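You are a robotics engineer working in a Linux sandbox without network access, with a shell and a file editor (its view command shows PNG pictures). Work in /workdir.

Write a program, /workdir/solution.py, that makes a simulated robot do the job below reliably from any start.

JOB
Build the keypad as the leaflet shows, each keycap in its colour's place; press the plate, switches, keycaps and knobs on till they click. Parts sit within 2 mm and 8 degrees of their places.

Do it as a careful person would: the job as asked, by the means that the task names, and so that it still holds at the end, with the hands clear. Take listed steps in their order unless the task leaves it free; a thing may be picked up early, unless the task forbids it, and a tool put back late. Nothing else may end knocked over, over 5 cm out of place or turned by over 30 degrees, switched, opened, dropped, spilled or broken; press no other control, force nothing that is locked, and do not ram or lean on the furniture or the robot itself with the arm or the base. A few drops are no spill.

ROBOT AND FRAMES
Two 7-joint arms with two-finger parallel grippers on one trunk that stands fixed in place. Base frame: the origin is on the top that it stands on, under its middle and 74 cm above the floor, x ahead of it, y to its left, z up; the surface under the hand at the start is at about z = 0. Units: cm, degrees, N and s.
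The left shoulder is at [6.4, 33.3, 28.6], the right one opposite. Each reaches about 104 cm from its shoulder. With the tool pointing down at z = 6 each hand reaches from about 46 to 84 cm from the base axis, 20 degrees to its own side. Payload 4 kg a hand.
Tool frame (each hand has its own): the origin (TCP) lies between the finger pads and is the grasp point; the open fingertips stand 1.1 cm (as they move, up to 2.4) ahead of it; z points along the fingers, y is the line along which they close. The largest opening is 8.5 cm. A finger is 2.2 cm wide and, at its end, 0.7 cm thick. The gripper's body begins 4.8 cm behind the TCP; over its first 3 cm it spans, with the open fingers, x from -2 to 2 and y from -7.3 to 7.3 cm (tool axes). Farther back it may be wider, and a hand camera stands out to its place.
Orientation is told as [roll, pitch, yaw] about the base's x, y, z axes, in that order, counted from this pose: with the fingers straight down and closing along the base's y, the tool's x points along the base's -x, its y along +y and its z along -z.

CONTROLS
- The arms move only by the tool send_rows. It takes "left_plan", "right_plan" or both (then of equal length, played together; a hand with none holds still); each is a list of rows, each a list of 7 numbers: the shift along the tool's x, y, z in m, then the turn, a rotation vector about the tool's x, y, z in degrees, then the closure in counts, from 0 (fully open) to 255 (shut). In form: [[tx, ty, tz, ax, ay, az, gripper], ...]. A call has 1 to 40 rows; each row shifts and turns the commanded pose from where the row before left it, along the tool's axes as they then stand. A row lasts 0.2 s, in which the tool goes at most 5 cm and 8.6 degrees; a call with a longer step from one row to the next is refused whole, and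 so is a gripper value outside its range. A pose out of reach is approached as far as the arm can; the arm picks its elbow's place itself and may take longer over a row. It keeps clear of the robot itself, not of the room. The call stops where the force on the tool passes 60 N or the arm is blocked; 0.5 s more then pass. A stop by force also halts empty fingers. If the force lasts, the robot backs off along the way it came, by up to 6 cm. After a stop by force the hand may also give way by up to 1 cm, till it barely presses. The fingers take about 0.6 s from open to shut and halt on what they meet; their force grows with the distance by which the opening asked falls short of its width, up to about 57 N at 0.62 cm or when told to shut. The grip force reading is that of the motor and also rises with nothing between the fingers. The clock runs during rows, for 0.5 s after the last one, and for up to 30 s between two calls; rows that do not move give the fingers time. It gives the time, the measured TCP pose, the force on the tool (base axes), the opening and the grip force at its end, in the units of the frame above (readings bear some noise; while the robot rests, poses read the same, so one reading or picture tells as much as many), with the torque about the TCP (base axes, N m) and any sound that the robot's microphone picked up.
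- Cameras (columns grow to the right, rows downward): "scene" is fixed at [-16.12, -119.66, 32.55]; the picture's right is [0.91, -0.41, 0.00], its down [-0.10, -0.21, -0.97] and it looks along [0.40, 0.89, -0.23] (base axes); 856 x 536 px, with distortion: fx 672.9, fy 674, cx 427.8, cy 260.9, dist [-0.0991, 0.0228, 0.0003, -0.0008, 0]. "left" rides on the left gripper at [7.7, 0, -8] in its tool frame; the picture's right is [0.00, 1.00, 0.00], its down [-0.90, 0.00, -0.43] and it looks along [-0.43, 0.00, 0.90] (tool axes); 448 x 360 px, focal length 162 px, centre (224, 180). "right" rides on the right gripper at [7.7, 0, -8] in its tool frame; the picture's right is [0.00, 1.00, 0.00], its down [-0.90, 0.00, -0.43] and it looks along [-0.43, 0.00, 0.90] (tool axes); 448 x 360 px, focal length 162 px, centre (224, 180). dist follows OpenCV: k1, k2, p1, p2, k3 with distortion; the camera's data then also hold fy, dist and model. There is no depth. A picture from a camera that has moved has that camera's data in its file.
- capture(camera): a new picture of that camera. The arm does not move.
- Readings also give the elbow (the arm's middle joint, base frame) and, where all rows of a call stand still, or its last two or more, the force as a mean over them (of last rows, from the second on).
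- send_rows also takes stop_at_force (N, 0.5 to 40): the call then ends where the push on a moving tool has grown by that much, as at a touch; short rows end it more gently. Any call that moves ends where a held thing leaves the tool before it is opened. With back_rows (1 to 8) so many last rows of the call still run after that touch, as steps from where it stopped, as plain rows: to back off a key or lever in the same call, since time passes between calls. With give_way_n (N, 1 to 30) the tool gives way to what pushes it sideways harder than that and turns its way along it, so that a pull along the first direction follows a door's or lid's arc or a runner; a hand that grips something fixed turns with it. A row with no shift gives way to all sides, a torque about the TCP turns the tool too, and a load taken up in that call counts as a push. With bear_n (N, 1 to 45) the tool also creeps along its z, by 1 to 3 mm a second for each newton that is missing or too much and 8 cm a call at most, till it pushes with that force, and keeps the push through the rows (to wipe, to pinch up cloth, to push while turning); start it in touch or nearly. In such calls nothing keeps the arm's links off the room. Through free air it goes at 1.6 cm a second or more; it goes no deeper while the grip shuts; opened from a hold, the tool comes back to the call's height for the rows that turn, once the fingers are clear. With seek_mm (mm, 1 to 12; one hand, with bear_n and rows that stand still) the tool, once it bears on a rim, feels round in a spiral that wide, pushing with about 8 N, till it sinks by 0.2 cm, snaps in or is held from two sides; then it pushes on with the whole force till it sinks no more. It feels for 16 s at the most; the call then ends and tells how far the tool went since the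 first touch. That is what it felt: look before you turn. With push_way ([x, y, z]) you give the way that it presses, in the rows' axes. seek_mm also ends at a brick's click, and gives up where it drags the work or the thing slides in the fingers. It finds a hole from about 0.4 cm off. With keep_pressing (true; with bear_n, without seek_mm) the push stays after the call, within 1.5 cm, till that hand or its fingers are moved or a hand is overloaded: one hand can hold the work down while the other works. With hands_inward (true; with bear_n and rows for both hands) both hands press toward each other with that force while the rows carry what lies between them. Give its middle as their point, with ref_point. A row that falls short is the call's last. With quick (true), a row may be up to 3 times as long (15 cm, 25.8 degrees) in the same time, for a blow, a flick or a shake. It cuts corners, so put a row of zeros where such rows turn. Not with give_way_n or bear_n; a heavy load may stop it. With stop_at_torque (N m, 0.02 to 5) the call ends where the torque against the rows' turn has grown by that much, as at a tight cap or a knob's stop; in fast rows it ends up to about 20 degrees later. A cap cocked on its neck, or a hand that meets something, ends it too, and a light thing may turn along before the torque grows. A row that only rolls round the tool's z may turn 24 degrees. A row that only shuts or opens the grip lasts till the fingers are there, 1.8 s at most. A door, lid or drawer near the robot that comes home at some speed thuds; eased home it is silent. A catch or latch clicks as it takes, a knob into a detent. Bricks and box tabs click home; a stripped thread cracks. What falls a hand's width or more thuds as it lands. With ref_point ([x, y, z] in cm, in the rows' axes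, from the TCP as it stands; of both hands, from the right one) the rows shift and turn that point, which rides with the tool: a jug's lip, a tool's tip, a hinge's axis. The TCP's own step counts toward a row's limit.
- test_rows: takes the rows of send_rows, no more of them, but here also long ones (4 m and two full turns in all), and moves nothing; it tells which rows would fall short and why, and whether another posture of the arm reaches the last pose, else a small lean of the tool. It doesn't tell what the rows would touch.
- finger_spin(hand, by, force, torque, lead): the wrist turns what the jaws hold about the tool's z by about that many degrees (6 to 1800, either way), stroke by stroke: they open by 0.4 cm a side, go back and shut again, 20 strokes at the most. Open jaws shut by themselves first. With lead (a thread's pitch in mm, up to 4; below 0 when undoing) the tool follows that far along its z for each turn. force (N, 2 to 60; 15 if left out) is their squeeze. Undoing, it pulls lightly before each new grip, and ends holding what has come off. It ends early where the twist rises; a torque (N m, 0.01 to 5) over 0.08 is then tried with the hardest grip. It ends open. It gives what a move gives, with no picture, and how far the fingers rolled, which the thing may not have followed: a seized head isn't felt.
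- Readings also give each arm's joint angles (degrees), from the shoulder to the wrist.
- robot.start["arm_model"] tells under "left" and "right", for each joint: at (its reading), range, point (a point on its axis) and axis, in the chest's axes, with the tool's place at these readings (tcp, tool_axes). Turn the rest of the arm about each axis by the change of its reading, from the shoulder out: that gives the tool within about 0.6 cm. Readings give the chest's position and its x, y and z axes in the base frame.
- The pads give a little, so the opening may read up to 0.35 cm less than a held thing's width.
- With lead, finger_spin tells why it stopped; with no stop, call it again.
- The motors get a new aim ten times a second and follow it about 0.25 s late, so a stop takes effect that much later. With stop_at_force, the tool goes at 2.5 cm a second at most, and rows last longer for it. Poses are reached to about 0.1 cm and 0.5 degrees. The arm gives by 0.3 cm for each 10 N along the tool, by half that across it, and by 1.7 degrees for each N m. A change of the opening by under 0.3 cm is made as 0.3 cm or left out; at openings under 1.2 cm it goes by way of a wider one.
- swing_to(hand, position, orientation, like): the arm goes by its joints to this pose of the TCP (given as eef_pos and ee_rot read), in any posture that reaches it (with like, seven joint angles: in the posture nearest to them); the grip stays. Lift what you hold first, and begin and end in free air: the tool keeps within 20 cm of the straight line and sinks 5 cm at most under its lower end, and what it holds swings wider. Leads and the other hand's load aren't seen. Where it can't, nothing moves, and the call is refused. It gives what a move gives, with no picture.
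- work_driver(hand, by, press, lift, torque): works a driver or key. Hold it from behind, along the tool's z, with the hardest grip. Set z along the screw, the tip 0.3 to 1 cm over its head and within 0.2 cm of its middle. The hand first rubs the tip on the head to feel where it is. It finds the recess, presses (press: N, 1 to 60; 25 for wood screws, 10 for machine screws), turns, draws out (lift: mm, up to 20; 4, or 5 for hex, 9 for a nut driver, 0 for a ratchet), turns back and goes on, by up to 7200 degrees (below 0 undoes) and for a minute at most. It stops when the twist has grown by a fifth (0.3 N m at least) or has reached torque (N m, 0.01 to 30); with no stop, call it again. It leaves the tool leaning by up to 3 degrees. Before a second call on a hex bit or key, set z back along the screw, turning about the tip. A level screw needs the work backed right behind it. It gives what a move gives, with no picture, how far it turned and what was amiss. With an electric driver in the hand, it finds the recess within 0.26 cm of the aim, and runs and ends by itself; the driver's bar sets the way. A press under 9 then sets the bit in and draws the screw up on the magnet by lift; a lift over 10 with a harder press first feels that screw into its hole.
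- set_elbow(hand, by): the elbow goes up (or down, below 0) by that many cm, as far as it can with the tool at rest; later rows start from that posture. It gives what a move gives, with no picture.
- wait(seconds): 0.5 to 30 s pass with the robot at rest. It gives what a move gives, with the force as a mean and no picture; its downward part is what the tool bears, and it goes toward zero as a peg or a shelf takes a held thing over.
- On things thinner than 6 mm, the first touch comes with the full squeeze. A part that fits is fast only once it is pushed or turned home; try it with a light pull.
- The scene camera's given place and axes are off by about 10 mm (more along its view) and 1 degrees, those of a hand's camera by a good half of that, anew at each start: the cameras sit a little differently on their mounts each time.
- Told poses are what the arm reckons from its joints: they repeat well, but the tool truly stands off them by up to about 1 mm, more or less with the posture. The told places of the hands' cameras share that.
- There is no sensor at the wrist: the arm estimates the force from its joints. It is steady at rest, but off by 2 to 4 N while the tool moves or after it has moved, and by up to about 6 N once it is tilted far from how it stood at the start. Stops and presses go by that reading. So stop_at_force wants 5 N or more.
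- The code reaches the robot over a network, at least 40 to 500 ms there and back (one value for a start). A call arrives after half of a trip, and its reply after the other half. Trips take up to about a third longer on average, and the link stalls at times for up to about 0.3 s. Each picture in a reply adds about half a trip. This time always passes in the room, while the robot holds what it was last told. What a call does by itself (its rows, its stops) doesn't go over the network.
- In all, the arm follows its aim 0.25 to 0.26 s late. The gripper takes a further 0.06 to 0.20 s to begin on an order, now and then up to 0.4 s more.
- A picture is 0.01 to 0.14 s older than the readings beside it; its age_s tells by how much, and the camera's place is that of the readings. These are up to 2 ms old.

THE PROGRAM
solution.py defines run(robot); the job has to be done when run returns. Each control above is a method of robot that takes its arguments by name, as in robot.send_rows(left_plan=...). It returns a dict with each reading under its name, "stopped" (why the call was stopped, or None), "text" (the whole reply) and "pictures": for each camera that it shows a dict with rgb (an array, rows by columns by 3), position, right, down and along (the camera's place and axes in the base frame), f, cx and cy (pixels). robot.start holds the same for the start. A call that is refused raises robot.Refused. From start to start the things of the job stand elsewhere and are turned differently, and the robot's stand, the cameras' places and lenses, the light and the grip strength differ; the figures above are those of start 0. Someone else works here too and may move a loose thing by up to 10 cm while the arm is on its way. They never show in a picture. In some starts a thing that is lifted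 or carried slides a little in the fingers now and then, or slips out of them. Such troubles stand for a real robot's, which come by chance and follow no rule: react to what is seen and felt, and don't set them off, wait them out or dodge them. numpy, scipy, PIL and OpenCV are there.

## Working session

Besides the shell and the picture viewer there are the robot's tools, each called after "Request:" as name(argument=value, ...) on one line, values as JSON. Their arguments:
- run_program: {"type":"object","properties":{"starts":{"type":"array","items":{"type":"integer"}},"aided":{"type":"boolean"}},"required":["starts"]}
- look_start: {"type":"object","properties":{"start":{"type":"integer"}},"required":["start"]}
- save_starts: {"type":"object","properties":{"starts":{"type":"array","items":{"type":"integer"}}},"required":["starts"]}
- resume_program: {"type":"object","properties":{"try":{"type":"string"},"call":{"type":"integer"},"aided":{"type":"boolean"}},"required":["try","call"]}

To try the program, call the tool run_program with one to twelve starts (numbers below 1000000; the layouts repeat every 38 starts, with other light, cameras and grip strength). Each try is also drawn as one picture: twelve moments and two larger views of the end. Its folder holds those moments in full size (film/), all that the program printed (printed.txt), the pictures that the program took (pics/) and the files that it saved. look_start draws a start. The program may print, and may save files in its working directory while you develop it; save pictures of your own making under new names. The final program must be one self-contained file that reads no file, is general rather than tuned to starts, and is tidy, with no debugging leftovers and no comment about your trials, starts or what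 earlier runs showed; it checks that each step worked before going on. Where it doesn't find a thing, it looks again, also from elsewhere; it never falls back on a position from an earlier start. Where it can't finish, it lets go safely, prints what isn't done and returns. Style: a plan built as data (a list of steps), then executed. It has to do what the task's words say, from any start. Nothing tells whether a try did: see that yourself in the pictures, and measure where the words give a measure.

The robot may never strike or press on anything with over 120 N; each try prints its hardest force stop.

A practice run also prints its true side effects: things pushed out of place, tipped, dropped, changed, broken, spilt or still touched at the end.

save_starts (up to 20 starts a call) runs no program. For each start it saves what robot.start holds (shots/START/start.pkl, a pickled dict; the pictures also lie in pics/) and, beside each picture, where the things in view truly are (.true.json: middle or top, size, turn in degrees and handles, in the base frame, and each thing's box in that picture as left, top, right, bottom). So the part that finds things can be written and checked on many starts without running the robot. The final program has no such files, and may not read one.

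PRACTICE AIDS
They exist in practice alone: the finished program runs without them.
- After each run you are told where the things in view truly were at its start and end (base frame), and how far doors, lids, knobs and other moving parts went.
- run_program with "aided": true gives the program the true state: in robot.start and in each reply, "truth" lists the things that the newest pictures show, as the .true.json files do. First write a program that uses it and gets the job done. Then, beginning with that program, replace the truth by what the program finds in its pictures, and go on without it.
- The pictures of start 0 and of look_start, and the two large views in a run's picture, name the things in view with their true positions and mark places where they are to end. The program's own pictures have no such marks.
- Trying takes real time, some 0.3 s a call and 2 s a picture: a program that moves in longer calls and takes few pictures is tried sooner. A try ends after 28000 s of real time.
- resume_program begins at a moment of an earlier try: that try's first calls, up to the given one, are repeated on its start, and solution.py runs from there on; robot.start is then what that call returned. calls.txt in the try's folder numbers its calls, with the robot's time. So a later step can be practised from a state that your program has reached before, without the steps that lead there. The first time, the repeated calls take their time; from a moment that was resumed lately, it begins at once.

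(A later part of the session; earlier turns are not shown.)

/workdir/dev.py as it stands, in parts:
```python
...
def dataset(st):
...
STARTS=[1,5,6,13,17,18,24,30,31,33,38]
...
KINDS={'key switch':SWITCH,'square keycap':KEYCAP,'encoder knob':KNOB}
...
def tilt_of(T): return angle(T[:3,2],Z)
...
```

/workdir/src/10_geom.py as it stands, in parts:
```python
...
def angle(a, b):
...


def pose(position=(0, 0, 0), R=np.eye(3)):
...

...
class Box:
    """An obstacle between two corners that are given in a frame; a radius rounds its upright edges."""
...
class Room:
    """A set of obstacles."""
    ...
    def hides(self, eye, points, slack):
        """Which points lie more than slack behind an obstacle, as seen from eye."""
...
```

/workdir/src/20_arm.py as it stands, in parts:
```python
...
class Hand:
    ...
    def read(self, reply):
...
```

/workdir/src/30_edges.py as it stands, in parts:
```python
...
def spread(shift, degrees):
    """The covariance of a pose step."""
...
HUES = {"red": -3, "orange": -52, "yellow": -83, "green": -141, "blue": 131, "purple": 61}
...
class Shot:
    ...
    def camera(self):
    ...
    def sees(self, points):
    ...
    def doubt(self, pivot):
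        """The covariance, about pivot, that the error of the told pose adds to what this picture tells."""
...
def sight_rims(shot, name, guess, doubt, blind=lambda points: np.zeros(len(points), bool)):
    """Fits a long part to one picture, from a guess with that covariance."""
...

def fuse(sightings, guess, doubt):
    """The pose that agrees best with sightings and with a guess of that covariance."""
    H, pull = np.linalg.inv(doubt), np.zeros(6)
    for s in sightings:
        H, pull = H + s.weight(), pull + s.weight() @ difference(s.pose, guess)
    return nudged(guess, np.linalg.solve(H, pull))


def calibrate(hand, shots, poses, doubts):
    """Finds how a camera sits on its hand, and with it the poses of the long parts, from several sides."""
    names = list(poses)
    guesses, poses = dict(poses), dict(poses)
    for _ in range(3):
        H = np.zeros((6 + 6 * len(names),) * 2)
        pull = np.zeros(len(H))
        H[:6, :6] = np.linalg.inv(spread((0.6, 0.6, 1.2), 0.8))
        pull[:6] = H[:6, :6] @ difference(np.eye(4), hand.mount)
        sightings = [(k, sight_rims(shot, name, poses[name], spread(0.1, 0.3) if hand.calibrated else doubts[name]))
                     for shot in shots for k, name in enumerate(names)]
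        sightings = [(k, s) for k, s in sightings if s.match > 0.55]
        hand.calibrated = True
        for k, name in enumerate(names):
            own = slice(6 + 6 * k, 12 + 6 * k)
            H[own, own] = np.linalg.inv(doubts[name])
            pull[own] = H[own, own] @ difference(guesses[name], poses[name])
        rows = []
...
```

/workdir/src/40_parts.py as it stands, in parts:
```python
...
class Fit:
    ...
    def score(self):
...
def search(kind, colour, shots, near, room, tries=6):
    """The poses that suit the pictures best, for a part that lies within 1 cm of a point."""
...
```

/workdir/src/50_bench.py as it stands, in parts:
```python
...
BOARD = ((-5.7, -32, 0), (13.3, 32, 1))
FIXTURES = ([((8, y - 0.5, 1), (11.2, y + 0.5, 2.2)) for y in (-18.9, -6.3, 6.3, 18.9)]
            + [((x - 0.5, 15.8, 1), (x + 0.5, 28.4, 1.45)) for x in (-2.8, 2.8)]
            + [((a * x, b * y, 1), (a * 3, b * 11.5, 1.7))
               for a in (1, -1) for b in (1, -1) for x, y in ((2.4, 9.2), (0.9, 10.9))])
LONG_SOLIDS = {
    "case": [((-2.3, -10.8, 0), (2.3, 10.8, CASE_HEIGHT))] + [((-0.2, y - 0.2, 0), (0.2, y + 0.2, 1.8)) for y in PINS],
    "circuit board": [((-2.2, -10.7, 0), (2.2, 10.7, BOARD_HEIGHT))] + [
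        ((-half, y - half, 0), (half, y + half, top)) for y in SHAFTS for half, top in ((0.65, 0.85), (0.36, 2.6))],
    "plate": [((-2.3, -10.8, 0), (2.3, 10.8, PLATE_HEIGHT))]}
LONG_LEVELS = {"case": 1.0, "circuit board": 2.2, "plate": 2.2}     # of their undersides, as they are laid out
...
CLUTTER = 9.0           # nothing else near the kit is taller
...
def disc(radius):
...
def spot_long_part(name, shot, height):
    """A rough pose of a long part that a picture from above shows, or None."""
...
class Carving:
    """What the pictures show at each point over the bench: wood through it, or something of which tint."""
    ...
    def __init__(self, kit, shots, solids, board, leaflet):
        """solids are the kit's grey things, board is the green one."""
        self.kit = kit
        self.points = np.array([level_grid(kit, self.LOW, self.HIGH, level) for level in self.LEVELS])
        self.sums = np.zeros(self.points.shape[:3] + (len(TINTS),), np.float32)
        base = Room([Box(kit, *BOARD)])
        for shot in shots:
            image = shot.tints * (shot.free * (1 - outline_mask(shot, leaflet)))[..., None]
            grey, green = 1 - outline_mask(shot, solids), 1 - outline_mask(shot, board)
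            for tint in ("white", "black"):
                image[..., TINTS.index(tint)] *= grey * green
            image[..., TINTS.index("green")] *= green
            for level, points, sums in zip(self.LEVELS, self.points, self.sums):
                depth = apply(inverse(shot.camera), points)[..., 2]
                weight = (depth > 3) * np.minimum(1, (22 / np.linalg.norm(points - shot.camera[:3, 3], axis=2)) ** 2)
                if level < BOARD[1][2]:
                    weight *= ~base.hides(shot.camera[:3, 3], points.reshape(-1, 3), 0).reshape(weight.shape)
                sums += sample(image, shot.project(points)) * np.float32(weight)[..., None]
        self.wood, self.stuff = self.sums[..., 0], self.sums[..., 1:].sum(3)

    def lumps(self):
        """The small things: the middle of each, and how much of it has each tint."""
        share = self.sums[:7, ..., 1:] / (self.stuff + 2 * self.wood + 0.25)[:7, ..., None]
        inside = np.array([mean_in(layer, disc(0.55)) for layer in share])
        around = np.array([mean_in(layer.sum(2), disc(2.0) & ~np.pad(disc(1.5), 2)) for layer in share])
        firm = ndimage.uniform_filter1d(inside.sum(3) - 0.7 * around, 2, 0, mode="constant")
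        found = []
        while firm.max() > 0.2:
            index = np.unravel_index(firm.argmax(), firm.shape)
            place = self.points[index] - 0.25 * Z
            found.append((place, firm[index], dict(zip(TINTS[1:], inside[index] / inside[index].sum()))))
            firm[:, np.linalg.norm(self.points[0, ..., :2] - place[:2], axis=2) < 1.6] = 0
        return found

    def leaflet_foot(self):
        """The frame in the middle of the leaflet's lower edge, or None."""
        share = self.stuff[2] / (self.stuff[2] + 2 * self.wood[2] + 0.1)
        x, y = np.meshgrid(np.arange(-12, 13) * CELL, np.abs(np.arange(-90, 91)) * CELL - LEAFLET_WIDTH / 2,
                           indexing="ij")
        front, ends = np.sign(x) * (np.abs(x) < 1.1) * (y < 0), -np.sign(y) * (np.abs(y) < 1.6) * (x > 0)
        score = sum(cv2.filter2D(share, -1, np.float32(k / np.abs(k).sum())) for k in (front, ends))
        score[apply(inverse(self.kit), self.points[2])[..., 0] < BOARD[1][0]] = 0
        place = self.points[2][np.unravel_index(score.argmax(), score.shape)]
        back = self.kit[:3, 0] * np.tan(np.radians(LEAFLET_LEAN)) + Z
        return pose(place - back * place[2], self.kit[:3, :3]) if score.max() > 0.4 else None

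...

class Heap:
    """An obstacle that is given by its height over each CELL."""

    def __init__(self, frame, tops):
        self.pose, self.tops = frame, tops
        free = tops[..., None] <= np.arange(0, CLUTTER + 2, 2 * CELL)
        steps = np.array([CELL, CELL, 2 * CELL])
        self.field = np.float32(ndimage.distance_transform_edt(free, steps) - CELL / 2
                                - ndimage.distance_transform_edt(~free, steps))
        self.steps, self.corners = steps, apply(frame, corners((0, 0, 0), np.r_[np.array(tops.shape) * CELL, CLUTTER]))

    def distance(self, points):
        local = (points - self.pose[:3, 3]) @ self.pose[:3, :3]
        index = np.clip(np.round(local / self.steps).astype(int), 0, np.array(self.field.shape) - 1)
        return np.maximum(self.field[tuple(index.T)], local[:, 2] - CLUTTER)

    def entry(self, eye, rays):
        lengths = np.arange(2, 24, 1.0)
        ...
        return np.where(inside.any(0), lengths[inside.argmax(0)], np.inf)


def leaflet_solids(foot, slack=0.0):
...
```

View /workdir/tmp/m.png

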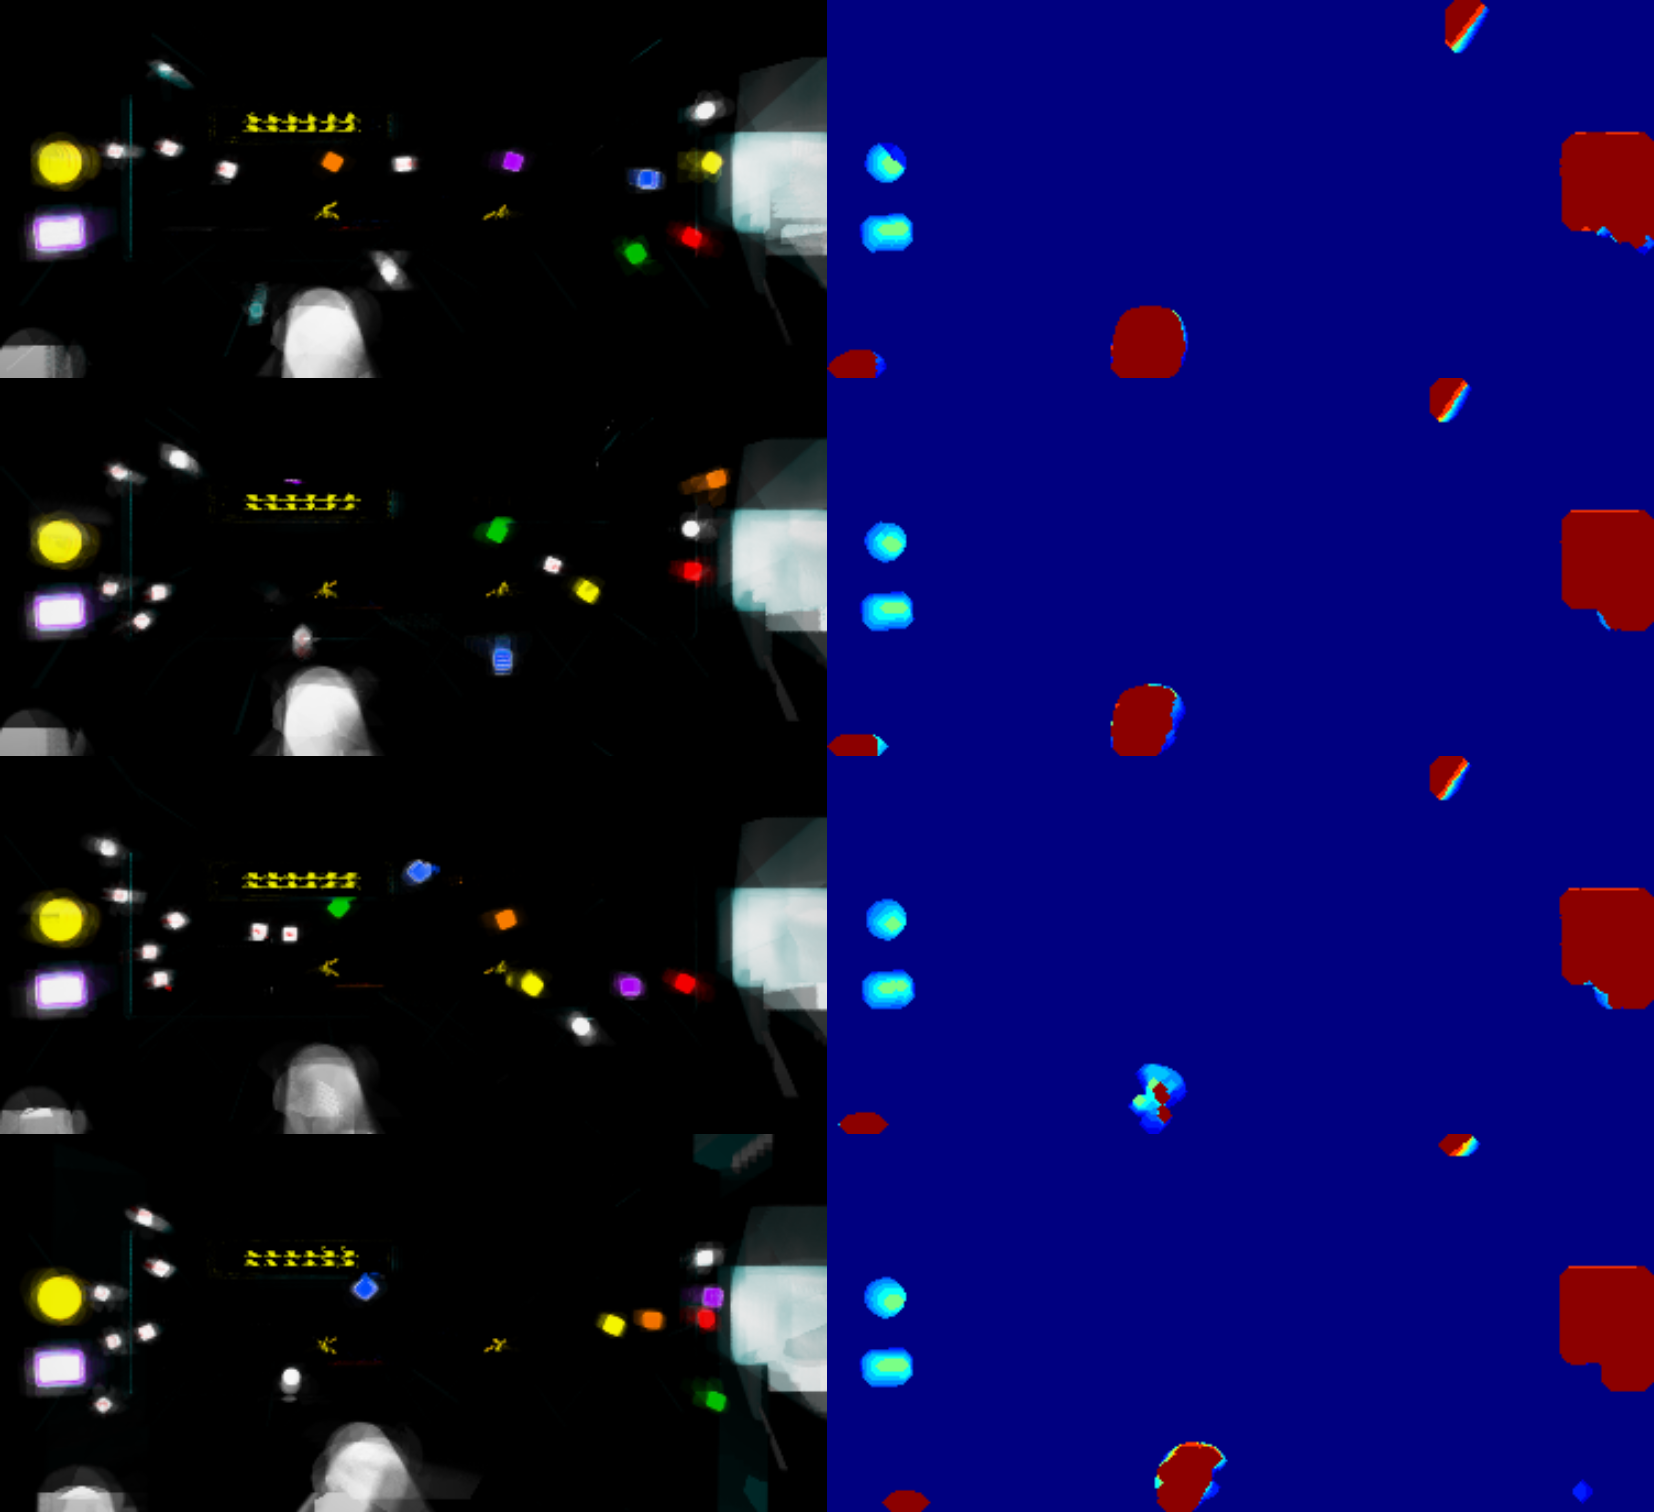

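```bash
cd /workdir && python3 - <<'E'
s=open('/workdir/src/50_bench.py').read()
s=s.replace('''for tint in ("white", "black"):
''','''for tint in ("white", "black", "yellow"):
''')
s=s.replace('''        self.wood, self.stuff = self.sums[..., 0], self.sums[..., 1:].sum(3)
''','''        self.wood, self.stuff = self.sums[..., 0], self.sums[..., 1:].sum(3)
        self.full = (self.stuff + 0.1 > 2 * self.wood) & (self.wood < 1.0)
        beside = Room([Box(kit, BOARD[0], (*BOARD[1][:2], 9)), *leaflet]).distance(self.points[1]) > 0.3
        core = ndimage.binary_opening(self.full[1] & beside, disc(1.6))
        self.bulky = ndimage.binary_dilation(core, disc(0.75)) & self.full[:2].any(0) & beside
''')
s=s.replace('''        found = []
        while firm.max() > 0.2:''','''        firm[:, ndimage.binary_dilation(self.bulky, disc(0.5))] = 0
        found = []
        while firm.max() > 0.3:''')
a=s.index('        back = self.kit'); b=s.index('class Heap')
s=s[:a]+'''        return pose(place * (1, 1, 0), self.kit[:3, :3]) if score.max() > 0.4 else None

    def clutter(self):
        """Whatever else stands round the kit, or may stand where no picture shows the bench."""
        full = np.logical_and.accumulate(np.r_[[self.bulky], self.full[1:]], 0)
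        tops = np.r_[0, self.LEVELS[1:], CLUTTER][full.sum(0)]
        return Heap(self.kit @ pose(np.r_[self.LOW, 0]), ndimage.grey_opening(tops, footprint=disc(0.5)))


'''+s[b:]
s+='''

@dataclass(eq=False)
class Part:
    """A small part, or with no kind a lump that wasn't recognised."""
    kind: Kind
    colour: str
    pose: np.ndarray
    score: float = 0.0

    @property
    def place(self):
        return self.pose[:3, 3]

    def solids(self):
        return self.kind.solids(self.pose) if self.kind else [Box(self.pose, (-1, -1, -1), (1, 1, 0.8), 1)]


def best_shots(shots, point, room, count):
    """The nearest pictures that show a point and what is round it, from different sides."""
    round_it = point + np.vstack([np.eye(3), -np.eye(3)[:2]]) * 0.8
    ways = {shot: shot.camera[:3, 3] - point for shot in shots
            if shot.sees(round_it).all() and not room.hides(shot.camera[:3, 3], round_it[2:3], 0.3).any()}
    chosen = []
    while ways and len(chosen) < count:
        shot = min(ways, key=lambda s: np.linalg.norm(ways[s]) * (1 + sum(
            np.exp(-(angle(ways[s], other.camera[:3, 3] - point) / 20) ** 2) for other in chosen)))
        chosen.append(shot)
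        del ways[shot]
    return chosen


def recognise(place, shares, shots, room):
    """The part that a lump is."""
    colour = max(HUES, key=shares.get)
    options = [(KEYCAP, colour)] if shares[colour] > 0.5 else [(SWITCH, None), (KNOB, None)]
    shots = best_shots(shots, place, room, 4)
    found = [Part(None, None, pose(place), 1.5)]
    for kind, colour in options if shots else ():
        fit = search(kind, colour, shots, place - 0.4 * Z * (kind is KNOB), room, 3)[0]
        found.append(Part(kind, colour, fit.pose, fit.score))
    return found
'''
open('/workdir/src/50_bench.py','w').write(s)
s=open('/workdir/src/30_edges.py').read()
s=s.replace('''def fuse(sightings''','''def find_rims(shot, name, guess, doubt):
    """As sight_rims; from a rough guess it tries several places along the part, since its holes repeat."""
    rough = (doubt + shot.doubt(guess[:3, 3]))[1, 1] > 0.3 ** 2
    return max((sight_rims(shot, name, guess @ pose(Y * along), doubt) for along in (
        (0, -0.6, 0.6, -1.2, 1.2) if rough else (0,))), key=lambda sighting: sighting.match)


def fuse(sightings''')
s=s.replace('sightings = [(k, sight_rims(shot, name, poses[name], spread(0.1, 0.3)','sightings = [(k, find_rims(shot, name, poses[name], spread(0.1, 0.3)')
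open('/workdir/src/30_edges.py','w').write(s)
E
cat > t23.py <<'E'
from dev import *
from multiprocessing import Pool
cv2.setNumThreads(1)
def job(st):
    o=[]
    S,H=dataset(st); dy=5 if st==33 else 0
    H['right'].mount,m=np.eye(4),H['right'].mount; H['right'].calibrated=False
    t=time.time(); P={n:spot_long_part(n,S[0]['shot'],LONG_LEVELS[n]) for n in LONG_LEVELS}
    rs=[s['shot'] for s in S if s['cam']=='right' and s['tag'] in('survey','lookout')]
    Q,ss=calibrate(H['right'],rs,P,{k:spread((1,1,.04),(.1,.1,2)) for k in P})
    o.append('%d %s %d'%(st,[(Q[n][:2,3]-(0,dy)).round(2).tolist() for n in P],len(ss)))
    H['right'].mount=m
    K=pose((21.7,-43+dy,0)); P={'case':pose((21.7,-43+dy,1)),'circuit board':pose((31.3,-30.4+dy,2.2)),'plate':pose((31.3,-55.6+dy,2.2))}
    sol=[Box(K,*b) for b in FIXTURES]+[Box(P[n],*b) for n in('case','plate') for b in LONG_SOLIDS[n]]
    gr=[Box(P['circuit board'],*b) for b in LONG_SOLIDS['circuit board']]
    shots=[s['shot'] for s in S if s['tag'] in('survey','cal','lookout')]
    foot=Carving(K,shots,sol,gr,[]).leaflet_foot()
    C=Carving(K,shots,sol,gr,leaflet_solids(foot)); L=C.lumps()
    room=Room(sol+gr+leaflet_solids(foot)+[C.clutter(),Box(K,*BOARD),Box(np.eye(4),(-10,-110,-5),(56,100,0))])
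    T={(x['name'],tuple(x['centre']),x['tilt']) for s in S if s['tag'] in('survey','cal','lookout') for x in s['truth'] if x['name'] in KINDS}
    hit=set(); good=[]
    for place,firm,sh in L:
        F=recognise(place,sh,shots,room); b=max(F,key=lambda p:p.score)
        n,c,tl=min(T,key=lambda t:np.linalg.norm(b.place[:2]-t[1][:2])); d=np.linalg.norm(b.place-c)
        if d<.35 and b.kind is KINDS[n] and abs(tilt_of(b.pose)-tl)<10:
            hit.add(c); good.append((b.score,d,b.score-sorted(p.score for p in F)[-2]))
            if b.score>3: continue
        o.append('    %s firm %.2f %s %s | true %s %s %d d %.2f'%(place.round(1),firm,max(sh,key=sh.get),[(p.kind.name,round(p.score,1),round(tilt_of(p.pose))) for p in F[1:]],n[-6:],c,tl,d))
    o.append('    missed %s min score %.1f max d %.2f min margin %.1f t %.0f'%([t for t in T if t[1] not in hit],np.min(good,0)[0],np.max(good,0)[1],np.min(good,0)[2],time.time()-t))
    return '\n'.join(o)
if __name__=='__main__': print('\n'.join(Pool(2).map(job,STARTS,1)))
E
export OMP_NUM_THREADS=1 OPENBLAS_NUM_THREADS=1; time ./py t23.py
```

```text
1 [[21.67, -42.97], [31.3, -30.34], [31.3, -55.59]] 20
    [ 4.4 -2.2  1.2] firm 0.56 white [] | true switch (16.4, -9.7, 0.9) 0 d 14.08
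    [6.7 1.5 2.6] firm 0.53 white [] | true switch (16.4, -9.7, 0.9) 0 d 14.92
    [7.7 0.2 3.2] firm 0.52 white [] | true switch (16.4, -9.7, 0.9) 0 d 13.42
    [4.7 1.8 1.2] firm 0.49 white [] | true switch (16.4, -9.7, 0.9) 0 d 16.37
    [ 6.2 -0.5  2.2] firm 0.49 white [] | true switch (16.4, -9.7, 0.9) 0 d 13.79
    [ 7.4 -1.5  3.2] firm 0.44 white [] | true switch (16.4, -9.7, 0.9) 0 d 12.36
    [4.2 0.  0.6] firm 0.43 white [] | true switch (16.4, -9.7, 0.9) 0 d 15.59
    [ 6.4 -2.8  2.6] firm 0.41 white [] | true switch (16.4, -9.7, 0.9) 0 d 12.26
    [3.4 2.8 0.6] firm 0.40 white [] | true switch (16.4, -9.7, 0.9) 0 d 17.97
    [  8.2 -36.    2.2] firm 0.39 white [('switch', np.float64(1.5), 61), ('knob', np.float64(3.1), 69)] | true switch (14.3, -35.8, 0.7) 107 d 5.47
    [5.7 3.  2.2] firm 0.33 white [] | true switch (16.4, -9.7, 0.9) 0 d 16.65
    missed [] min score 4.5 max d 0.13 min margin 1.9 t 44
5 [[21.69, -43.01], [31.32, -30.41], [31.3, -55.62]] 17
    [28.2 -4.5  1.2] firm 0.54 yellow [('keycap', np.float64(2.0), 156)] | true switch (28.4, -9.3, 0.9) 0 d 5.45
    [5.9 3.2 3.2] firm 0.46 white [('switch', np.float64(2.3), 97), ('knob', np.float64(4.4), 109)] | true switch (28.4, -9.3, 0.9) 0 d 26.22
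    [ 11.2 -35.    3.2] firm 0.46 white [('switch', np.float64(1.8), 64), ('knob', np.float64(3.9), 42)] | true r knob (14.7, -40.4, 1.2) 32 d 7.21
    [2.9 3.2 0.6] firm 0.45 white [('switch', np.float64(1.9), 30), ('knob', np.float64(4.2), 39)] | true switch (28.4, -9.3, 0.9) 0 d 29.06
    [ 10.4 -29.8   3.2] firm 0.37 white [('switch', np.float64(0.7), 91), ('knob', np.float64(2.7), 36)] | true switch (10.2, -25.3, 0.8) 136 d 5.54
    [26.  -5.   1.6] firm 0.36 yellow [('keycap', np.float64(1.7), 81)] | true switch (28.4, -9.3, 0.9) 0 d 5.28
    [ 26.  -68.2   3.2] firm 0.36 blue [('keycap', np.float64(1.5), 37)] | true keycap (25.2, -69.8, 1.6) 0 d 1.21
    [ 25.4 -77.5   3.2] firm 0.35 white [('switch', np.float64(-0.3), 24), ('knob', np.float64(1.6), 98)] | true keycap (27.1, -77.0, 0.6) 0 d 3.83
    [ 16.7 -89.8   3.2] firm 0.35 white [('switch', np.float64(1.5), 59), ('knob', np.float64(3.5), 65)] | true keycap (18.6, -74.7, 1.6) 0 d 15.55
    [ 28.2 -10.8   1.6] firm 0.33 white [('switch', np.float64(1.7), 45), ('knob', np.float64(2.9), 136)] | true switch (28.4, -9.3, 0.9) 0 d 0.62
    [6.2 1.5 3.2] firm 0.32 white [('switch', np.float64(2.4), 76), ('knob', np.float64(4.2), 120)] | true switch (28.4, -9.3, 0.9) 0 d 25.32
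    [ 6.4 -0.5  3.2] firm 0.32 white [('switch', np.float64(2.1), 80), ('knob', np.float64(4.2), 56)] | true switch (28.4, -9.3, 0.9) 0 d 23.06
    [  3.2 -36.8   3.2] firm 0.32 white [('switch', np.float64(1.3), 56), ('knob', np.float64(3.2), 121)] | true r knob (14.7, -40.4, 1.2) 32 d 12.48
    [ 12.4 -34.    3.2] firm 0.31 white [('switch', np.float64(0.8), 53), ('knob', np.float64(2.9), 18)] | true r knob (14.7, -40.4, 1.2) 32 d 7.02
    missed [] min score 3.6 max d 0.24 min margin 1.0 t 74
6 [[21.65, -42.92], [31.3, -30.33], [31.27, -55.53]] 17
    [ 19.2 -16.8   2.6] firm 0.85 red [('keycap', np.float64(-0.3), 88)] | true switch (19.0, -16.7, 2.5) 0 d 0.25
    [ 15.7 -35.    2.6] firm 0.48 black [('switch', np.float64(-0.4), 113), ('knob', np.float64(0.6), 52)] | true switch (14.0, -35.6, 0.7) 107 d 2.66
    [ 15.7 -66.8   2.2] firm 0.43 purple [('keycap', np.float64(4.3), 159)] | true keycap (14.8, -68.4, 1.0) 26 d 0.20
    [ 36.4 -19.2   2.6] firm 0.43 white [('switch', np.float64(0.9), 99), ('knob', np.float64(1.0), 49)] | true switch (37.4, -18.0, 0.7) 107 d 2.50
    [ 5.2 -0.5  1.2] firm 0.36 white [] | true switch (19.0, -16.7, 2.5) 0 d 21.32
    [  3.9 -89.8   3.2] firm 0.36 white [('switch', np.float64(2.3), 70), ('knob', np.float64(4.0), 76)] | true keycap (14.8, -68.4, 1.0) 26 d 24.44
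    [ 11.  -35.5   3.2] firm 0.35 white [('switch', np.float64(1.5), 56), ('knob', np.float64(3.6), 4)] | true switch (14.0, -35.6, 0.7) 107 d 3.88
    [ 31.7 -71.    3.2] firm 0.34 orange [('keycap', np.float64(1.3), 107)] | true keycap (31.9, -73.0, 1.6) 0 d 2.60
    [  7.2 -29.    3.2] firm 0.34 white [('switch', np.float64(0.5), 62), ('knob', np.float64(2.5), 50)] | true switch (14.0, -35.6, 0.7) 107 d 7.93
    [ 27.  -77.2   3.2] firm 0.31 white [('switch', np.float64(0.8), 16), ('knob', np.float64(2.7), 45)] | true r knob (28.5, -77.0, 0.9) 0 d 1.21
    [ 32.7 -74.    2.6] firm 0.31 yellow [('keycap', np.float64(-0.3), 128)] | true keycap (31.9, -73.0, 1.6) 0 d 1.66
    [ 10.7 -30.2   2.2] firm 0.30 white [('switch', np.float64(0.3), 49), ('knob', np.float64(2.1), 23)] | true switch (14.0, -35.6, 0.7) 107 d 6.17
    [ 26.7 -42.8   3.2] firm 0.30 red [('keycap', np.float64(0.2), 115)] | true keycap (26.8, -44.7, 1.6) 0 d 2.56
    missed [('key switch', (19.0, -16.7, 2.5), 0), ('square keycap', (30.3, -38.8, 1.6), 0)] min score 4.8 max d 0.12 min margin 2.5 t 66
13 [[21.7, -43.03], [31.33, -30.42], [31.33, -55.64]] 17
    [  3.2 -37.8   3.2] firm 0.60 white [('switch', np.float64(1.6), 52), ('knob', np.float64(3.5), 140)] | true switch (14.8, -44.3, 0.9) 0 d 13.55
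    [ 3.4 -3.   0.6] firm 0.58 white [('switch', np.float64(1.8), 68), ('knob', np.float64(4.0), 68)] | true switch (18.1, -8.1, 0.9) 0 d 16.85
    [ 31.4 -41.2   3.2] firm 0.53 purple [('keycap', np.float64(-0.2), 82)] | true keycap (32.2, -43.2, 1.6) 0 d 2.66
    [ 11.2 -35.    3.2] firm 0.52 white [('switch', np.float64(1.8), 71), ('knob', np.float64(3.9), 12)] | true switch (16.9, -37.6, 1.9) 0 d 6.60
    [ 32.  -44.8   3.2] firm 0.45 purple [('keycap', np.float64(1.0), 40)] | true keycap (32.2, -43.2, 1.6) 0 d 2.28
    [ 5.4 -3.2  2.2] firm 0.43 white [('switch', np.float64(1.9), 50), ('knob', np.float64(4.0), 28)] | true switch (18.1, -8.1, 0.9) 0 d 14.59
    [ 36.7 -68.    2.2] firm 0.42 orange [('keycap', np.float64(4.5), 17)] | true keycap (37.4, -69.2, 0.6) 180 d 0.27
    [3.7 2.5 0.6] firm 0.40 white [('switch', np.float64(1.6), 5), ('knob', np.float64(3.1), 72)] | true switch (18.1, -8.1, 0.9) 0 d 18.34
    [ 27.2 -71.2   3.2] firm 0.37 blue [('keycap', np.float64(1.1), 25)] | true keycap (27.3, -73.0, 1.6) 0 d 2.41
    [3.2 0.5 3.2] firm 0.37 white [('switch', np.float64(3.4), 157), ('knob', np.float64(4.7), 81)] | true switch (18.1, -8.1, 0.9) 0 d 17.24
    [5.2 1.8 1.2] firm 0.37 white [('switch', np.float64(1.7), 8), ('knob', np.float64(3.8), 25)] | true switch (18.1, -8.1, 0.9) 0 d 16.46
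    [4.9 0.  0.6] firm 0.36 white [('switch', np.float64(2.0), 51), ('knob', np.float64(4.2), 44)] | true switch (18.1, -8.1, 0.9) 0 d 15.84
    [ 3.2 -1.2  3.2] firm 0.35 white [('switch', np.float64(3.1), 157), ('knob', np.float64(4.8), 74)] | true switch (18.1, -8.1, 0.9) 0 d 17.73
    [ 5.9 -1.5  3.2] firm 0.35 white [('switch', np.float64(2.8), 50), ('knob', np.float64(4.6), 78)] | true switch (18.1, -8.1, 0.9) 0 d 15.39
    [ 30.7 -67.2   3.2] firm 0.35 yellow [('keycap', np.float64(3.7), 167)] | true keycap (30.7, -68.9, 1.6) 0 d 0.06
    [  7.  -29.2   3.2] firm 0.35 white [('switch', np.float64(0.1), 77), ('knob', np.float64(1.8), 34)] | true switch (14.6, -28.0, 0.7) 118 d 8.67
    [ 14.7 -54.8   0.6] firm 0.32 green [('keycap', np.float64(3.0), 76)] | true keycap (16.3, -54.7, 1.6) 0 d 0.55
    [ 11.4 -32.2   2.2] firm 0.30 white [('switch', np.float64(1.1), 91), ('knob', np.float64(2.9), 4)] | true switch (14.6, -28.0, 0.7) 118 d 6.28
    missed [] min score 5.2 max d 0.25 min margin 2.4 t 70
17 [[21.69, -42.99], [31.31, -30.39], [31.31, -55.6]] 18
    [ 3.2 -3.   0.6] firm 0.64 white [('switch', np.float64(1.9), 46), ('knob', np.float64(4.3), 37)] | true switch (15.7, -8.3, 0.7) 118 d 13.77
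    [ 11.  -35.    3.2] firm 0.53 white [('switch', np.float64(1.9), 54), ('knob', np.float64(4.1), 19)] | true r knob (17.1, -36.3, 1.9) 0 d 6.33
    [ 5.2 -3.2  2.2] firm 0.50 white [('switch', np.float64(1.9), 49), ('knob', np.float64(4.2), 28)] | true switch (15.7, -8.3, 0.7) 118 d 12.78
    [  3.2 -37.5   3.2] firm 0.50 white [('switch', np.float64(1.6), 72), ('knob', np.float64(3.2), 31)] | true r knob (17.1, -36.3, 1.9) 0 d 14.04
    [3.7 2.  0.6] firm 0.44 white [('switch', np.float64(1.6), 13), ('knob', np.float64(3.7), 60)] | true switch (15.7, -8.3, 0.7) 118 d 16.27
    [ 3.9 -1.5  0.6] firm 0.42 white [('switch', np.float64(1.9), 53), ('knob', np.float64(4.1), 26)] | true switch (15.7, -8.3, 0.7) 118 d 14.02
    [ 15.4 -25.    2.2] firm 0.41 black [('switch', np.float64(2.1), 106), ('knob', np.float64(1.6), 91)] | true switch (14.0, -24.1, 0.7) 107 d 0.71
    [ 32.2 -72.2   3.2] firm 0.40 blue [('keycap', np.float64(1.7), 67)] | true keycap (32.9, -74.0, 1.6) 0 d 0.54
    [3.9 0.2 0.6] firm 0.40 white [('switch', np.float64(1.9), 53), ('knob', np.float64(3.9), 54)] | true switch (15.7, -8.3, 0.7) 118 d 14.93
    [5.2 2.8 2.2] firm 0.39 white [('switch', np.float64(1.6), 15), ('knob', np.float64(3.5), 31)] | true switch (15.7, -8.3, 0.7) 118 d 15.29
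    [ 15.2 -37.    0.6] firm 0.36 white [('switch', np.float64(-0.1), 33), ('knob', np.float64(0.9), 23)] | true r knob (17.1, -36.3, 1.9) 0 d 2.38
    [5.7 0.5 3.2] firm 0.35 white [('switch', np.float64(2.2), 79), ('knob', np.float64(4.5), 79)] | true switch (15.7, -8.3, 0.7) 118 d 13.93
    [2.9 3.5 1.2] firm 0.34 white [('switch', np.float64(1.1), 25), ('knob', np.float64(2.8), 100)] | true switch (15.7, -8.3, 0.7) 118 d 17.51
    [ 5.7 -1.2  3.2] firm 0.32 white [('switch', np.float64(2.1), 76), ('knob', np.float64(4.5), 77)] | true switch (15.7, -8.3, 0.7) 118 d 13.46
    [ 27.7 -41.5   3.2] firm 0.31 red [('keycap', np.float64(0.3), 100)] | true keycap (27.8, -43.2, 1.6) 0 d 2.37
    [ 11.2 -32.    1.6] firm 0.30 white [('switch', np.float64(0.7), 36), ('knob', np.float64(2.4), 66)] | true r knob (17.1, -36.3, 1.9) 0 d 6.83
    missed [] min score 4.6 max d 0.14 min margin 2.3 t 69
18 [[21.7, -43.0], [31.29, -30.41], [31.31, -55.61]] 18
    [3.4 2.5 0.6] firm 0.49 white [('switch', np.float64(2.0), 57), ('knob', np.float64(4.3), 23)] | true switch (18.0, -12.3, 1.9) 0 d 21.19
    [  3.2 -35.5   3.2] firm 0.48 white [('switch', np.float64(1.0), 86), ('knob', np.float64(3.3), 41)] | true switch (16.2, -30.5, 1.9) 0 d 13.43
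    [5.2 3.2 2.6] firm 0.45 white [('switch', np.float64(2.1), 90), ('knob', np.float64(4.3), 84)] | true switch (18.0, -12.3, 1.9) 0 d 20.30
    [ 3.9 -0.5  0.6] firm 0.43 white [('switch', np.float64(1.7), 14), ('knob', np.float64(3.7), 52)] | true switch (18.0, -12.3, 1.9) 0 d 18.77
    [  2.9 -37.8   3.2] firm 0.43 white [] | true switch (16.2, -30.5, 1.9) 0 d 15.16
    [ 10.4 -29.8   2.6] firm 0.42 white [('switch', np.float64(1.0), 77), ('knob', np.float64(2.8), 51)] | true switch (16.2, -30.5, 1.9) 0 d 5.74
    [ 35.4 -18.2   3.2] firm 0.41 white [('switch', np.float64(1.1), 61), ('knob', np.float64(3.3), 86)] | true r knob (36.3, -16.6, 1.0) 90 d 1.05
    [ 29.2 -53.5   1.6] firm 0.36 green [('keycap', np.float64(3.2), 22)] | true keycap (28.0, -52.6, 1.6) 0 d 0.24
    [ 22.2 -62.    3.2] firm 0.36 yellow [('keycap', np.float64(4.1), 1)] | true keycap (21.3, -62.9, 1.6) 0 d 0.44
    [4.7 1.5 1.2] firm 0.35 white [('switch', np.float64(2.0), 57), ('knob', np.float64(4.3), 21)] | true switch (18.0, -12.3, 1.9) 0 d 20.43
    [ 5.7 -0.5  3.2] firm 0.32 white [('switch', np.float64(3.2), 108), ('knob', np.float64(4.9), 81)] | true switch (18.0, -12.3, 1.9) 0 d 18.36
    [2.9 0.8 0.6] firm 0.32 white [('switch', np.float64(1.8), 33), ('knob', np.float64(3.8), 42)] | true switch (18.0, -12.3, 1.9) 0 d 19.36
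    [ 11.2 -34.8   2.6] firm 0.31 white [('switch', np.float64(1.0), 44), ('knob', np.float64(2.9), 5)] | true switch (16.2, -30.5, 1.9) 0 d 6.43
    [ 3.2 -2.8  0.6] firm 0.31 white [('switch', np.float64(0.8), 52), ('knob', np.float64(2.3), 82)] | true switch (18.0, -12.3, 1.9) 0 d 18.94
    missed [('key switch', (21.2, -27.0, 1.8), 101), ('square keycap', (32.8, -30.0, 1.6), 0), ('key switch', (21.1, -27.1, 1.7), 107)] min score 3.7 max d 0.11 min margin 1.4 t 55
24 [[21.7, -42.94], [31.32, -30.35], [31.31, -55.58]] 18
    [ 31.  -41.2   1.6] firm 0.71 yellow [('keycap', np.float64(2.1), 37)] | true keycap (31.3, -40.8, 1.6) 0 d 0.21
    [ 5.2 -1.   2.2] firm 0.65 white [] | true r knob (18.2, -9.1, 0.9) 0 d 15.37
    [4.4 0.5 0.6] firm 0.57 white [('switch', np.float64(1.5), 11), ('knob', np.float64(2.9), 72)] | true r knob (18.2, -9.1, 0.9) 0 d 16.85
    [ 3.4 -3.   0.6] firm 0.54 white [] | true r knob (18.2, -9.1, 0.9) 0 d 15.96
    [3.7 2.  0.6] firm 0.49 white [] | true r knob (18.2, -9.1, 0.9) 0 d 18.26
    [ 4.2 -6.2  3.2] firm 0.38 white [] | true r knob (18.2, -9.1, 0.9) 0 d 14.48
    [ 32.7 -18.    3.2] firm 0.37 white [('switch', np.float64(1.4), 7), ('knob', np.float64(2.4), 156)] | true switch (33.5, -16.4, 1.9) 0 d 0.41
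    [ 3.4 -1.2  0.6] firm 0.35 white [] | true r knob (18.2, -9.1, 0.9) 0 d 16.71
    [  3.2 -31.5   2.6] firm 0.35 white [] | true switch (17.5, -28.9, 1.9) 0 d 14.55
    [  3.7 -29.8   3.2] firm 0.34 white [] | true switch (17.5, -28.9, 1.9) 0 d 13.89
    [ 5.4 -2.8  3.2] firm 0.33 white [] | true r knob (18.2, -9.1, 0.9) 0 d 14.44
    [ 31.  -72.2   3.2] firm 0.33 blue [('keycap', np.float64(0.7), 108)] | true keycap (31.2, -74.2, 1.6) 0 d 2.57
    [ 31.4 -75.8   0.6] firm 0.32 blue [('keycap', np.float64(3.0), 65)] | true keycap (31.2, -74.2, 1.6) 0 d 0.16
    [ 3.4 -4.8  2.2] firm 0.31 white [] | true r knob (18.2, -9.1, 0.9) 0 d 15.43
    [ 12.7 -32.5   3.2] firm 0.30 white [('switch', np.float64(-0.0), 22), ('knob', np.float64(2.2), 48)] | true switch (17.5, -28.9, 1.9) 0 d 7.26
    missed [('square keycap', (29.4, -68.4, 1.6), 0), ('square keycap', (31.3, -40.8, 1.6), 0)] min score 4.3 max d 0.10 min margin 2.1 t 50
30 [[21.7, -42.92], [31.33, -30.31], [31.34, -55.52]] 18
    [  2.9 -38.    3.2] firm 0.49 white [('switch', np.float64(1.8), 72), ('knob', np.float64(3.9), 24)] | true switch (25.4, -29.1, 1.9) 0 d 24.89
    [ 3.2 -3.   0.6] firm 0.48 white [('switch', np.float64(1.5), 30), ('knob', np.float64(3.6), 46)] | true switch (20.3, -14.3, 1.9) 0 d 21.99
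    [ 4.7 -0.8  1.2] firm 0.47 white [('switch', np.float64(1.7), 51), ('knob', np.float64(3.5), 52)] | true switch (20.3, -14.3, 1.9) 0 d 21.20
    [  3.2 -36.2   3.2] firm 0.46 white [('switch', np.float64(1.6), 91), ('knob', np.float64(3.8), 104)] | true switch (25.4, -29.1, 1.9) 0 d 23.76
    [3.9 0.8 0.6] firm 0.42 white [('switch', np.float64(1.4), 26), ('knob', np.float64(3.2), 85)] | true switch (20.3, -14.3, 1.9) 0 d 22.08
    [ 20.4 -53.5   3.2] firm 0.40 yellow [('keycap', np.float64(0.6), 129)] | true keycap (19.5, -56.7, 1.6) 0 d 3.72
    [ 10.2 -31.5   1.2] firm 0.38 white [('switch', np.float64(1.8), 48), ('knob', np.float64(3.6), 35)] | true switch (25.4, -29.1, 1.9) 0 d 16.08
    [3.2 2.8 0.6] firm 0.34 white [('switch', np.float64(0.8), 12), ('knob', np.float64(2.0), 83)] | true switch (20.3, -14.3, 1.9) 0 d 23.72
    [ 32.  -42.    3.2] firm 0.34 blue [('keycap', np.float64(1.1), 67)] | true keycap (32.5, -43.8, 1.6) 0 d 2.50
    [  6.2 -36.5   3.2] firm 0.33 white [('switch', np.float64(1.1), 51), ('knob', np.float64(3.6), 28)] | true switch (25.4, -29.1, 1.9) 0 d 18.91
    [  6.2 -29.2   3.2] firm 0.33 white [('switch', np.float64(-0.2), 62), ('knob', np.float64(1.4), 114)] | true switch (25.4, -29.1, 1.9) 0 d 19.25
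    [ 2.9 -0.5  3.2] firm 0.32 white [('switch', np.float64(4.2), 157), ('knob', np.float64(4.7), 82)] | true switch (20.3, -14.3, 1.9) 0 d 22.69
    [  4.7 -34.    0.6] firm 0.32 white [('switch', np.float64(1.2), 42), ('knob', np.float64(2.9), 104)] | true switch (25.4, -29.1, 1.9) 0 d 20.94
    [ 21.2 -56.2   3.2] firm 0.32 yellow [('keycap', np.float64(2.0), 142)] | true keycap (19.5, -56.7, 1.6) 0 d 0.78
    [ 4.9 -2.5  2.2] firm 0.32 white [('switch', np.float64(1.6), 37), ('knob', np.float64(3.3), 74)] | true switch (20.3, -14.3, 1.9) 0 d 20.37
    [  3.2 -30.    1.2] firm 0.31 white [('switch', np.float64(0.2), 64), ('knob', np.float64(1.8), 69)] | true switch (25.4, -29.1, 1.9) 0 d 22.02
    [ 33.  -45.2   1.6] firm 0.30 blue [('keycap', np.float64(2.5), 148)] | true keycap (32.5, -43.8, 1.6) 0 d 0.71
    missed [] min score 4.9 max d 0.13 min margin 1.4 t 66
31 [[21.67, -42.95], [31.3, -30.34], [31.29, -55.57]] 18
    [ 28.4 -32.8   2.2] firm 0.97 purple [('keycap', np.float64(3.3), 90)] | true keycap (28.7, -32.5, 1.6) 0 d 0.37
    [ 5.2 -1.   2.6] firm 0.67 white [] | true switch (16.6, -13.2, 1.9) 0 d 16.71
    [ 3.9 -2.   0.6] firm 0.65 white [('switch', np.float64(1.6), 73), ('knob', np.float64(3.9), 45)] | true switch (16.6, -13.2, 1.9) 0 d 16.98
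    [3.9 1.8 0.6] firm 0.63 white [('switch', np.float64(1.3), 11), ('knob', np.float64(3.0), 33)] | true switch (16.6, -13.2, 1.9) 0 d 19.00
    [3.9 0.  0.6] firm 0.58 white [('switch', np.float64(1.4), 99), ('knob', np.float64(3.5), 58)] | true switch (16.6, -13.2, 1.9) 0 d 17.92
    [ 3.2 -3.5  1.2] firm 0.56 white [('switch', np.float64(1.5), 10), ('knob', np.float64(2.8), 108)] | true switch (16.6, -13.2, 1.9) 0 d 17.42
    [2.9 3.  0.6] firm 0.50 white [('switch', np.float64(1.6), 28), ('knob', np.float64(3.2), 84)] | true switch (16.6, -13.2, 1.9) 0 d 20.91
    [ 4.9 -3.2  2.6] firm 0.39 white [] | true switch (16.6, -13.2, 1.9) 0 d 15.34
    [ 26.4 -40.    3.2] firm 0.39 yellow [('keycap', np.float64(1.9), 97)] | true keycap (26.5, -41.7, 1.6) 0 d 0.84
    [ 10.2 -29.8   2.6] firm 0.36 white [('switch', np.float64(0.6), 96), ('knob', np.float64(2.5), 33)] | true switch (17.1, -29.2, 1.9) 0 d 6.75
    [ 22.4 -53.    3.2] firm 0.36 blue [('keycap', np.float64(0.4), 176)] | true keycap (21.2, -56.4, 1.6) 0 d 3.98
    [ 10.7 -35.8   3.2] firm 0.34 white [('switch', np.float64(1.4), 55), ('knob', np.float64(3.2), 51)] | true switch (17.0, -40.6, 1.9) 0 d 8.51
    [  3.2 -89.8   3.2] firm 0.32 white [('switch', np.float64(2.4), 26), ('knob', np.float64(4.7), 46)] | true keycap (15.3, -76.9, 0.6) 0 d 18.33
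    missed [('square keycap', (28.7, -32.5, 1.6), 0)] min score 4.2 max d 0.28 min margin 1.2 t 56
33 [[21.7, -42.93], [31.31, -30.34], [31.31, -55.55]] 18
    [ 4.9 -0.2  2.6] firm 0.60 white [] | true switch (14.9, -3.0, 0.9) 0 d 10.47
    [ 3.2 -2.8  0.6] firm 0.59 white [('switch', np.float64(1.6), 106), ('knob', np.float64(3.7), 96)] | true switch (14.9, -3.0, 0.9) 0 d 12.01
    [  3.2 -27.8   0.6] firm 0.57 white [('switch', np.float64(1.8), 19), ('knob', np.float64(3.8), 24)] | true r knob (18.1, -24.3, 1.9) 0 d 16.07
    [4.2 1.2 0.6] firm 0.51 white [('switch', np.float64(1.8), 29), ('knob', np.float64(3.8), 98)] | true switch (14.9, -3.0, 0.9) 0 d 11.93
    [ 4.7 -2.   2.6] firm 0.50 white [] | true switch (14.9, -3.0, 0.9) 0 d 10.40
    [ 3.4 -1.   0.6] firm 0.47 white [('switch', np.float64(1.3), 69), ('knob', np.float64(3.3), 42)] | true switch (14.9, -3.0, 0.9) 0 d 11.16
    [3.9 3.8 2.2] firm 0.47 white [] | true switch (14.9, -3.0, 0.9) 0 d 12.92
    [35.2 -9.2  2.6] firm 0.35 white [('switch', np.float64(0.3), 42), ('knob', np.float64(1.6), 56)] | true switch (36.1, -7.6, 0.8) 31 d 0.92
    [2.9 2.5 1.2] firm 0.34 white [('switch', np.float64(1.9), 56), ('knob', np.float64(3.6), 105)] | true switch (14.9, -3.0, 0.9) 0 d 12.14
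    [ 11.  -34.5   3.2] firm 0.33 white [('switch', np.float64(1.1), 50), ('knob', np.float64(3.1), 3)] | true r knob (18.1, -24.3, 1.9) 0 d 12.49
    [  3.2 -84.8   3.2] firm 0.32 black [] | true keycap (15.2, -72.5, 0.6) 0 d 17.35
    [ 17.7 -78.5   3.2] firm 0.32 white [('switch', np.float64(1.2), 60), ('knob', np.float64(2.5), 51)] | true keycap (15.2, -72.5, 0.6) 0 d 7.99
    [ 25.4 -72.2   3.2] firm 0.32 purple [('switch', np.float64(0.1), 23), ('knob', np.float64(1.7), 73)] | true keycap (27.0, -72.2, 0.6) 180 d 3.37
    [  3.2 -26.    2.6] firm 0.32 white [] | true r knob (18.1, -24.3, 1.9) 0 d 15.02
    [ 4.4 -3.8  2.6] firm 0.31 white [] | true switch (14.9, -3.0, 0.9) 0 d 10.62
    [  7.2 -36.8   0.6] firm 0.31 white [('switch', np.float64(0.9), 45), ('knob', np.float64(2.7), 103)] | true r knob (18.1, -24.3, 1.9) 0 d 16.31
    missed [] min score 4.0 max d 0.18 min margin 1.4 t 66
38 [[21.67, -43.04], [31.31, -30.42], [31.29, -55.65]] 17
    [22.7 -8.2  1.2] firm 0.70 red [('keycap', np.float64(-1.2), 96)] | true switch (22.6, -8.4, 0.9) 0 d 0.31
    [3.2 3.  3.2] firm 0.49 white [('switch', np.float64(1.8), 144), ('knob', np.float64(3.4), 72)] | true switch (12.5, -9.3, 0.7) 107 d 15.72
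    [ 10.2 -32.8   3.2] firm 0.44 white [('switch', np.float64(1.3), 86), ('knob', np.float64(3.9), 23)] | true switch (18.9, -29.4, 1.9) 0 d 9.64
    [ 28.2 -39.2   3.2] firm 0.43 blue [('keycap', np.float64(1.2), 47)] | true keycap (28.3, -41.0, 1.6) 0 d 2.41
    [  3.2 -89.5   3.2] firm 0.42 white [('switch', np.float64(2.0), 102), ('knob', np.float64(4.1), 89)] | true keycap (16.7, -73.8, 1.6) 0 d 21.70
    [  9.2 -35.8   0.6] firm 0.42 white [('switch', np.float64(0.4), 4), ('knob', np.float64(2.3), 44)] | true switch (18.9, -29.4, 1.9) 0 d 11.02
    [4.7 0.2 0.6] firm 0.39 white [('switch', np.float64(1.6), 43), ('knob', np.float64(4.0), 20)] | true switch (12.5, -9.3, 0.7) 107 d 13.48
    [ 10.7 -30.2   2.2] firm 0.38 white [('switch', np.float64(0.8), 79), ('knob', np.float64(2.6), 28)] | true switch (18.9, -29.4, 1.9) 0 d 8.16
    [  3.2 -33.8   3.2] firm 0.37 white [('switch', np.float64(1.0), 70), ('knob', np.float64(2.3), 148)] | true switch (18.9, -29.4, 1.9) 0 d 16.55
    [ 3.2 -0.5  3.2] firm 0.35 white [('switch', np.float64(2.7), 71), ('knob', np.float64(4.6), 85)] | true switch (12.5, -9.3, 0.7) 107 d 13.43
    [  7.7 -36.5   0.6] firm 0.35 white [('switch', np.float64(0.4), 39), ('knob', np.float64(2.3), 99)] | true switch (18.9, -29.4, 1.9) 0 d 12.35
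    [ 15.2 -46.2   0.6] firm 0.35 purple [('keycap', np.float64(3.9), 161)] | true keycap (16.6, -45.6, 1.6) 0 d 0.39
    [ 11.2 -35.2   3.2] firm 0.35 white [('switch', np.float64(0.8), 59), ('knob', np.float64(3.1), 34)] | true switch (18.9, -29.4, 1.9) 0 d 9.84
    [ 27.7 -64.8   3.2] firm 0.35 red [('keycap', np.float64(1.5), 91)] | true keycap (27.2, -66.4, 1.6) 0 d 0.62
    [3.2 1.2 1.6] firm 0.34 white [('switch', np.float64(2.9), 70), ('knob', np.float64(4.1), 14)] | true switch (12.5, -9.3, 0.7) 107 d 14.44
    [ 3.2 -3.   0.6] firm 0.33 white [('switch', np.float64(0.3), 22), ('knob', np.float64(1.9), 106)] | true switch (12.5, -9.3, 0.7) 107 d 11.84
    [ 5.4 -1.2  2.6] firm 0.33 white [('switch', np.float64(2.2), 127), ('knob', np.float64(3.1), 31)] | true switch (12.5, -9.3, 0.7) 107 d 11.05
    [  3.7 -36.2   3.2] firm 0.33 white [('switch', np.float64(0.5), 90), ('knob', np.float64(2.3), 3)] | true keycap (16.6, -45.6, 1.6) 0 d 15.42
    [ 22.4 -77.2   3.2] firm 0.31 white [('switch', np.float64(0.8), 52), ('knob', np.float64(3.6), 88)] | true r knob (23.9, -76.8, 1.0) 90 d 0.99
    [ 38.4 -89.5   3.2] firm 0.31 white [] | true r knob (23.9, -76.8, 1.0) 90 d 19.44
    missed [('key switch', (22.6, -8.4, 0.9), 0), ('square keycap', (11.3, -62.5, 0.9), 93)] min score 4.8 max d 0.10 min margin 2.1 t 77
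real	6m23.262s
user	11m38.002s
sys	0m25.941s
```

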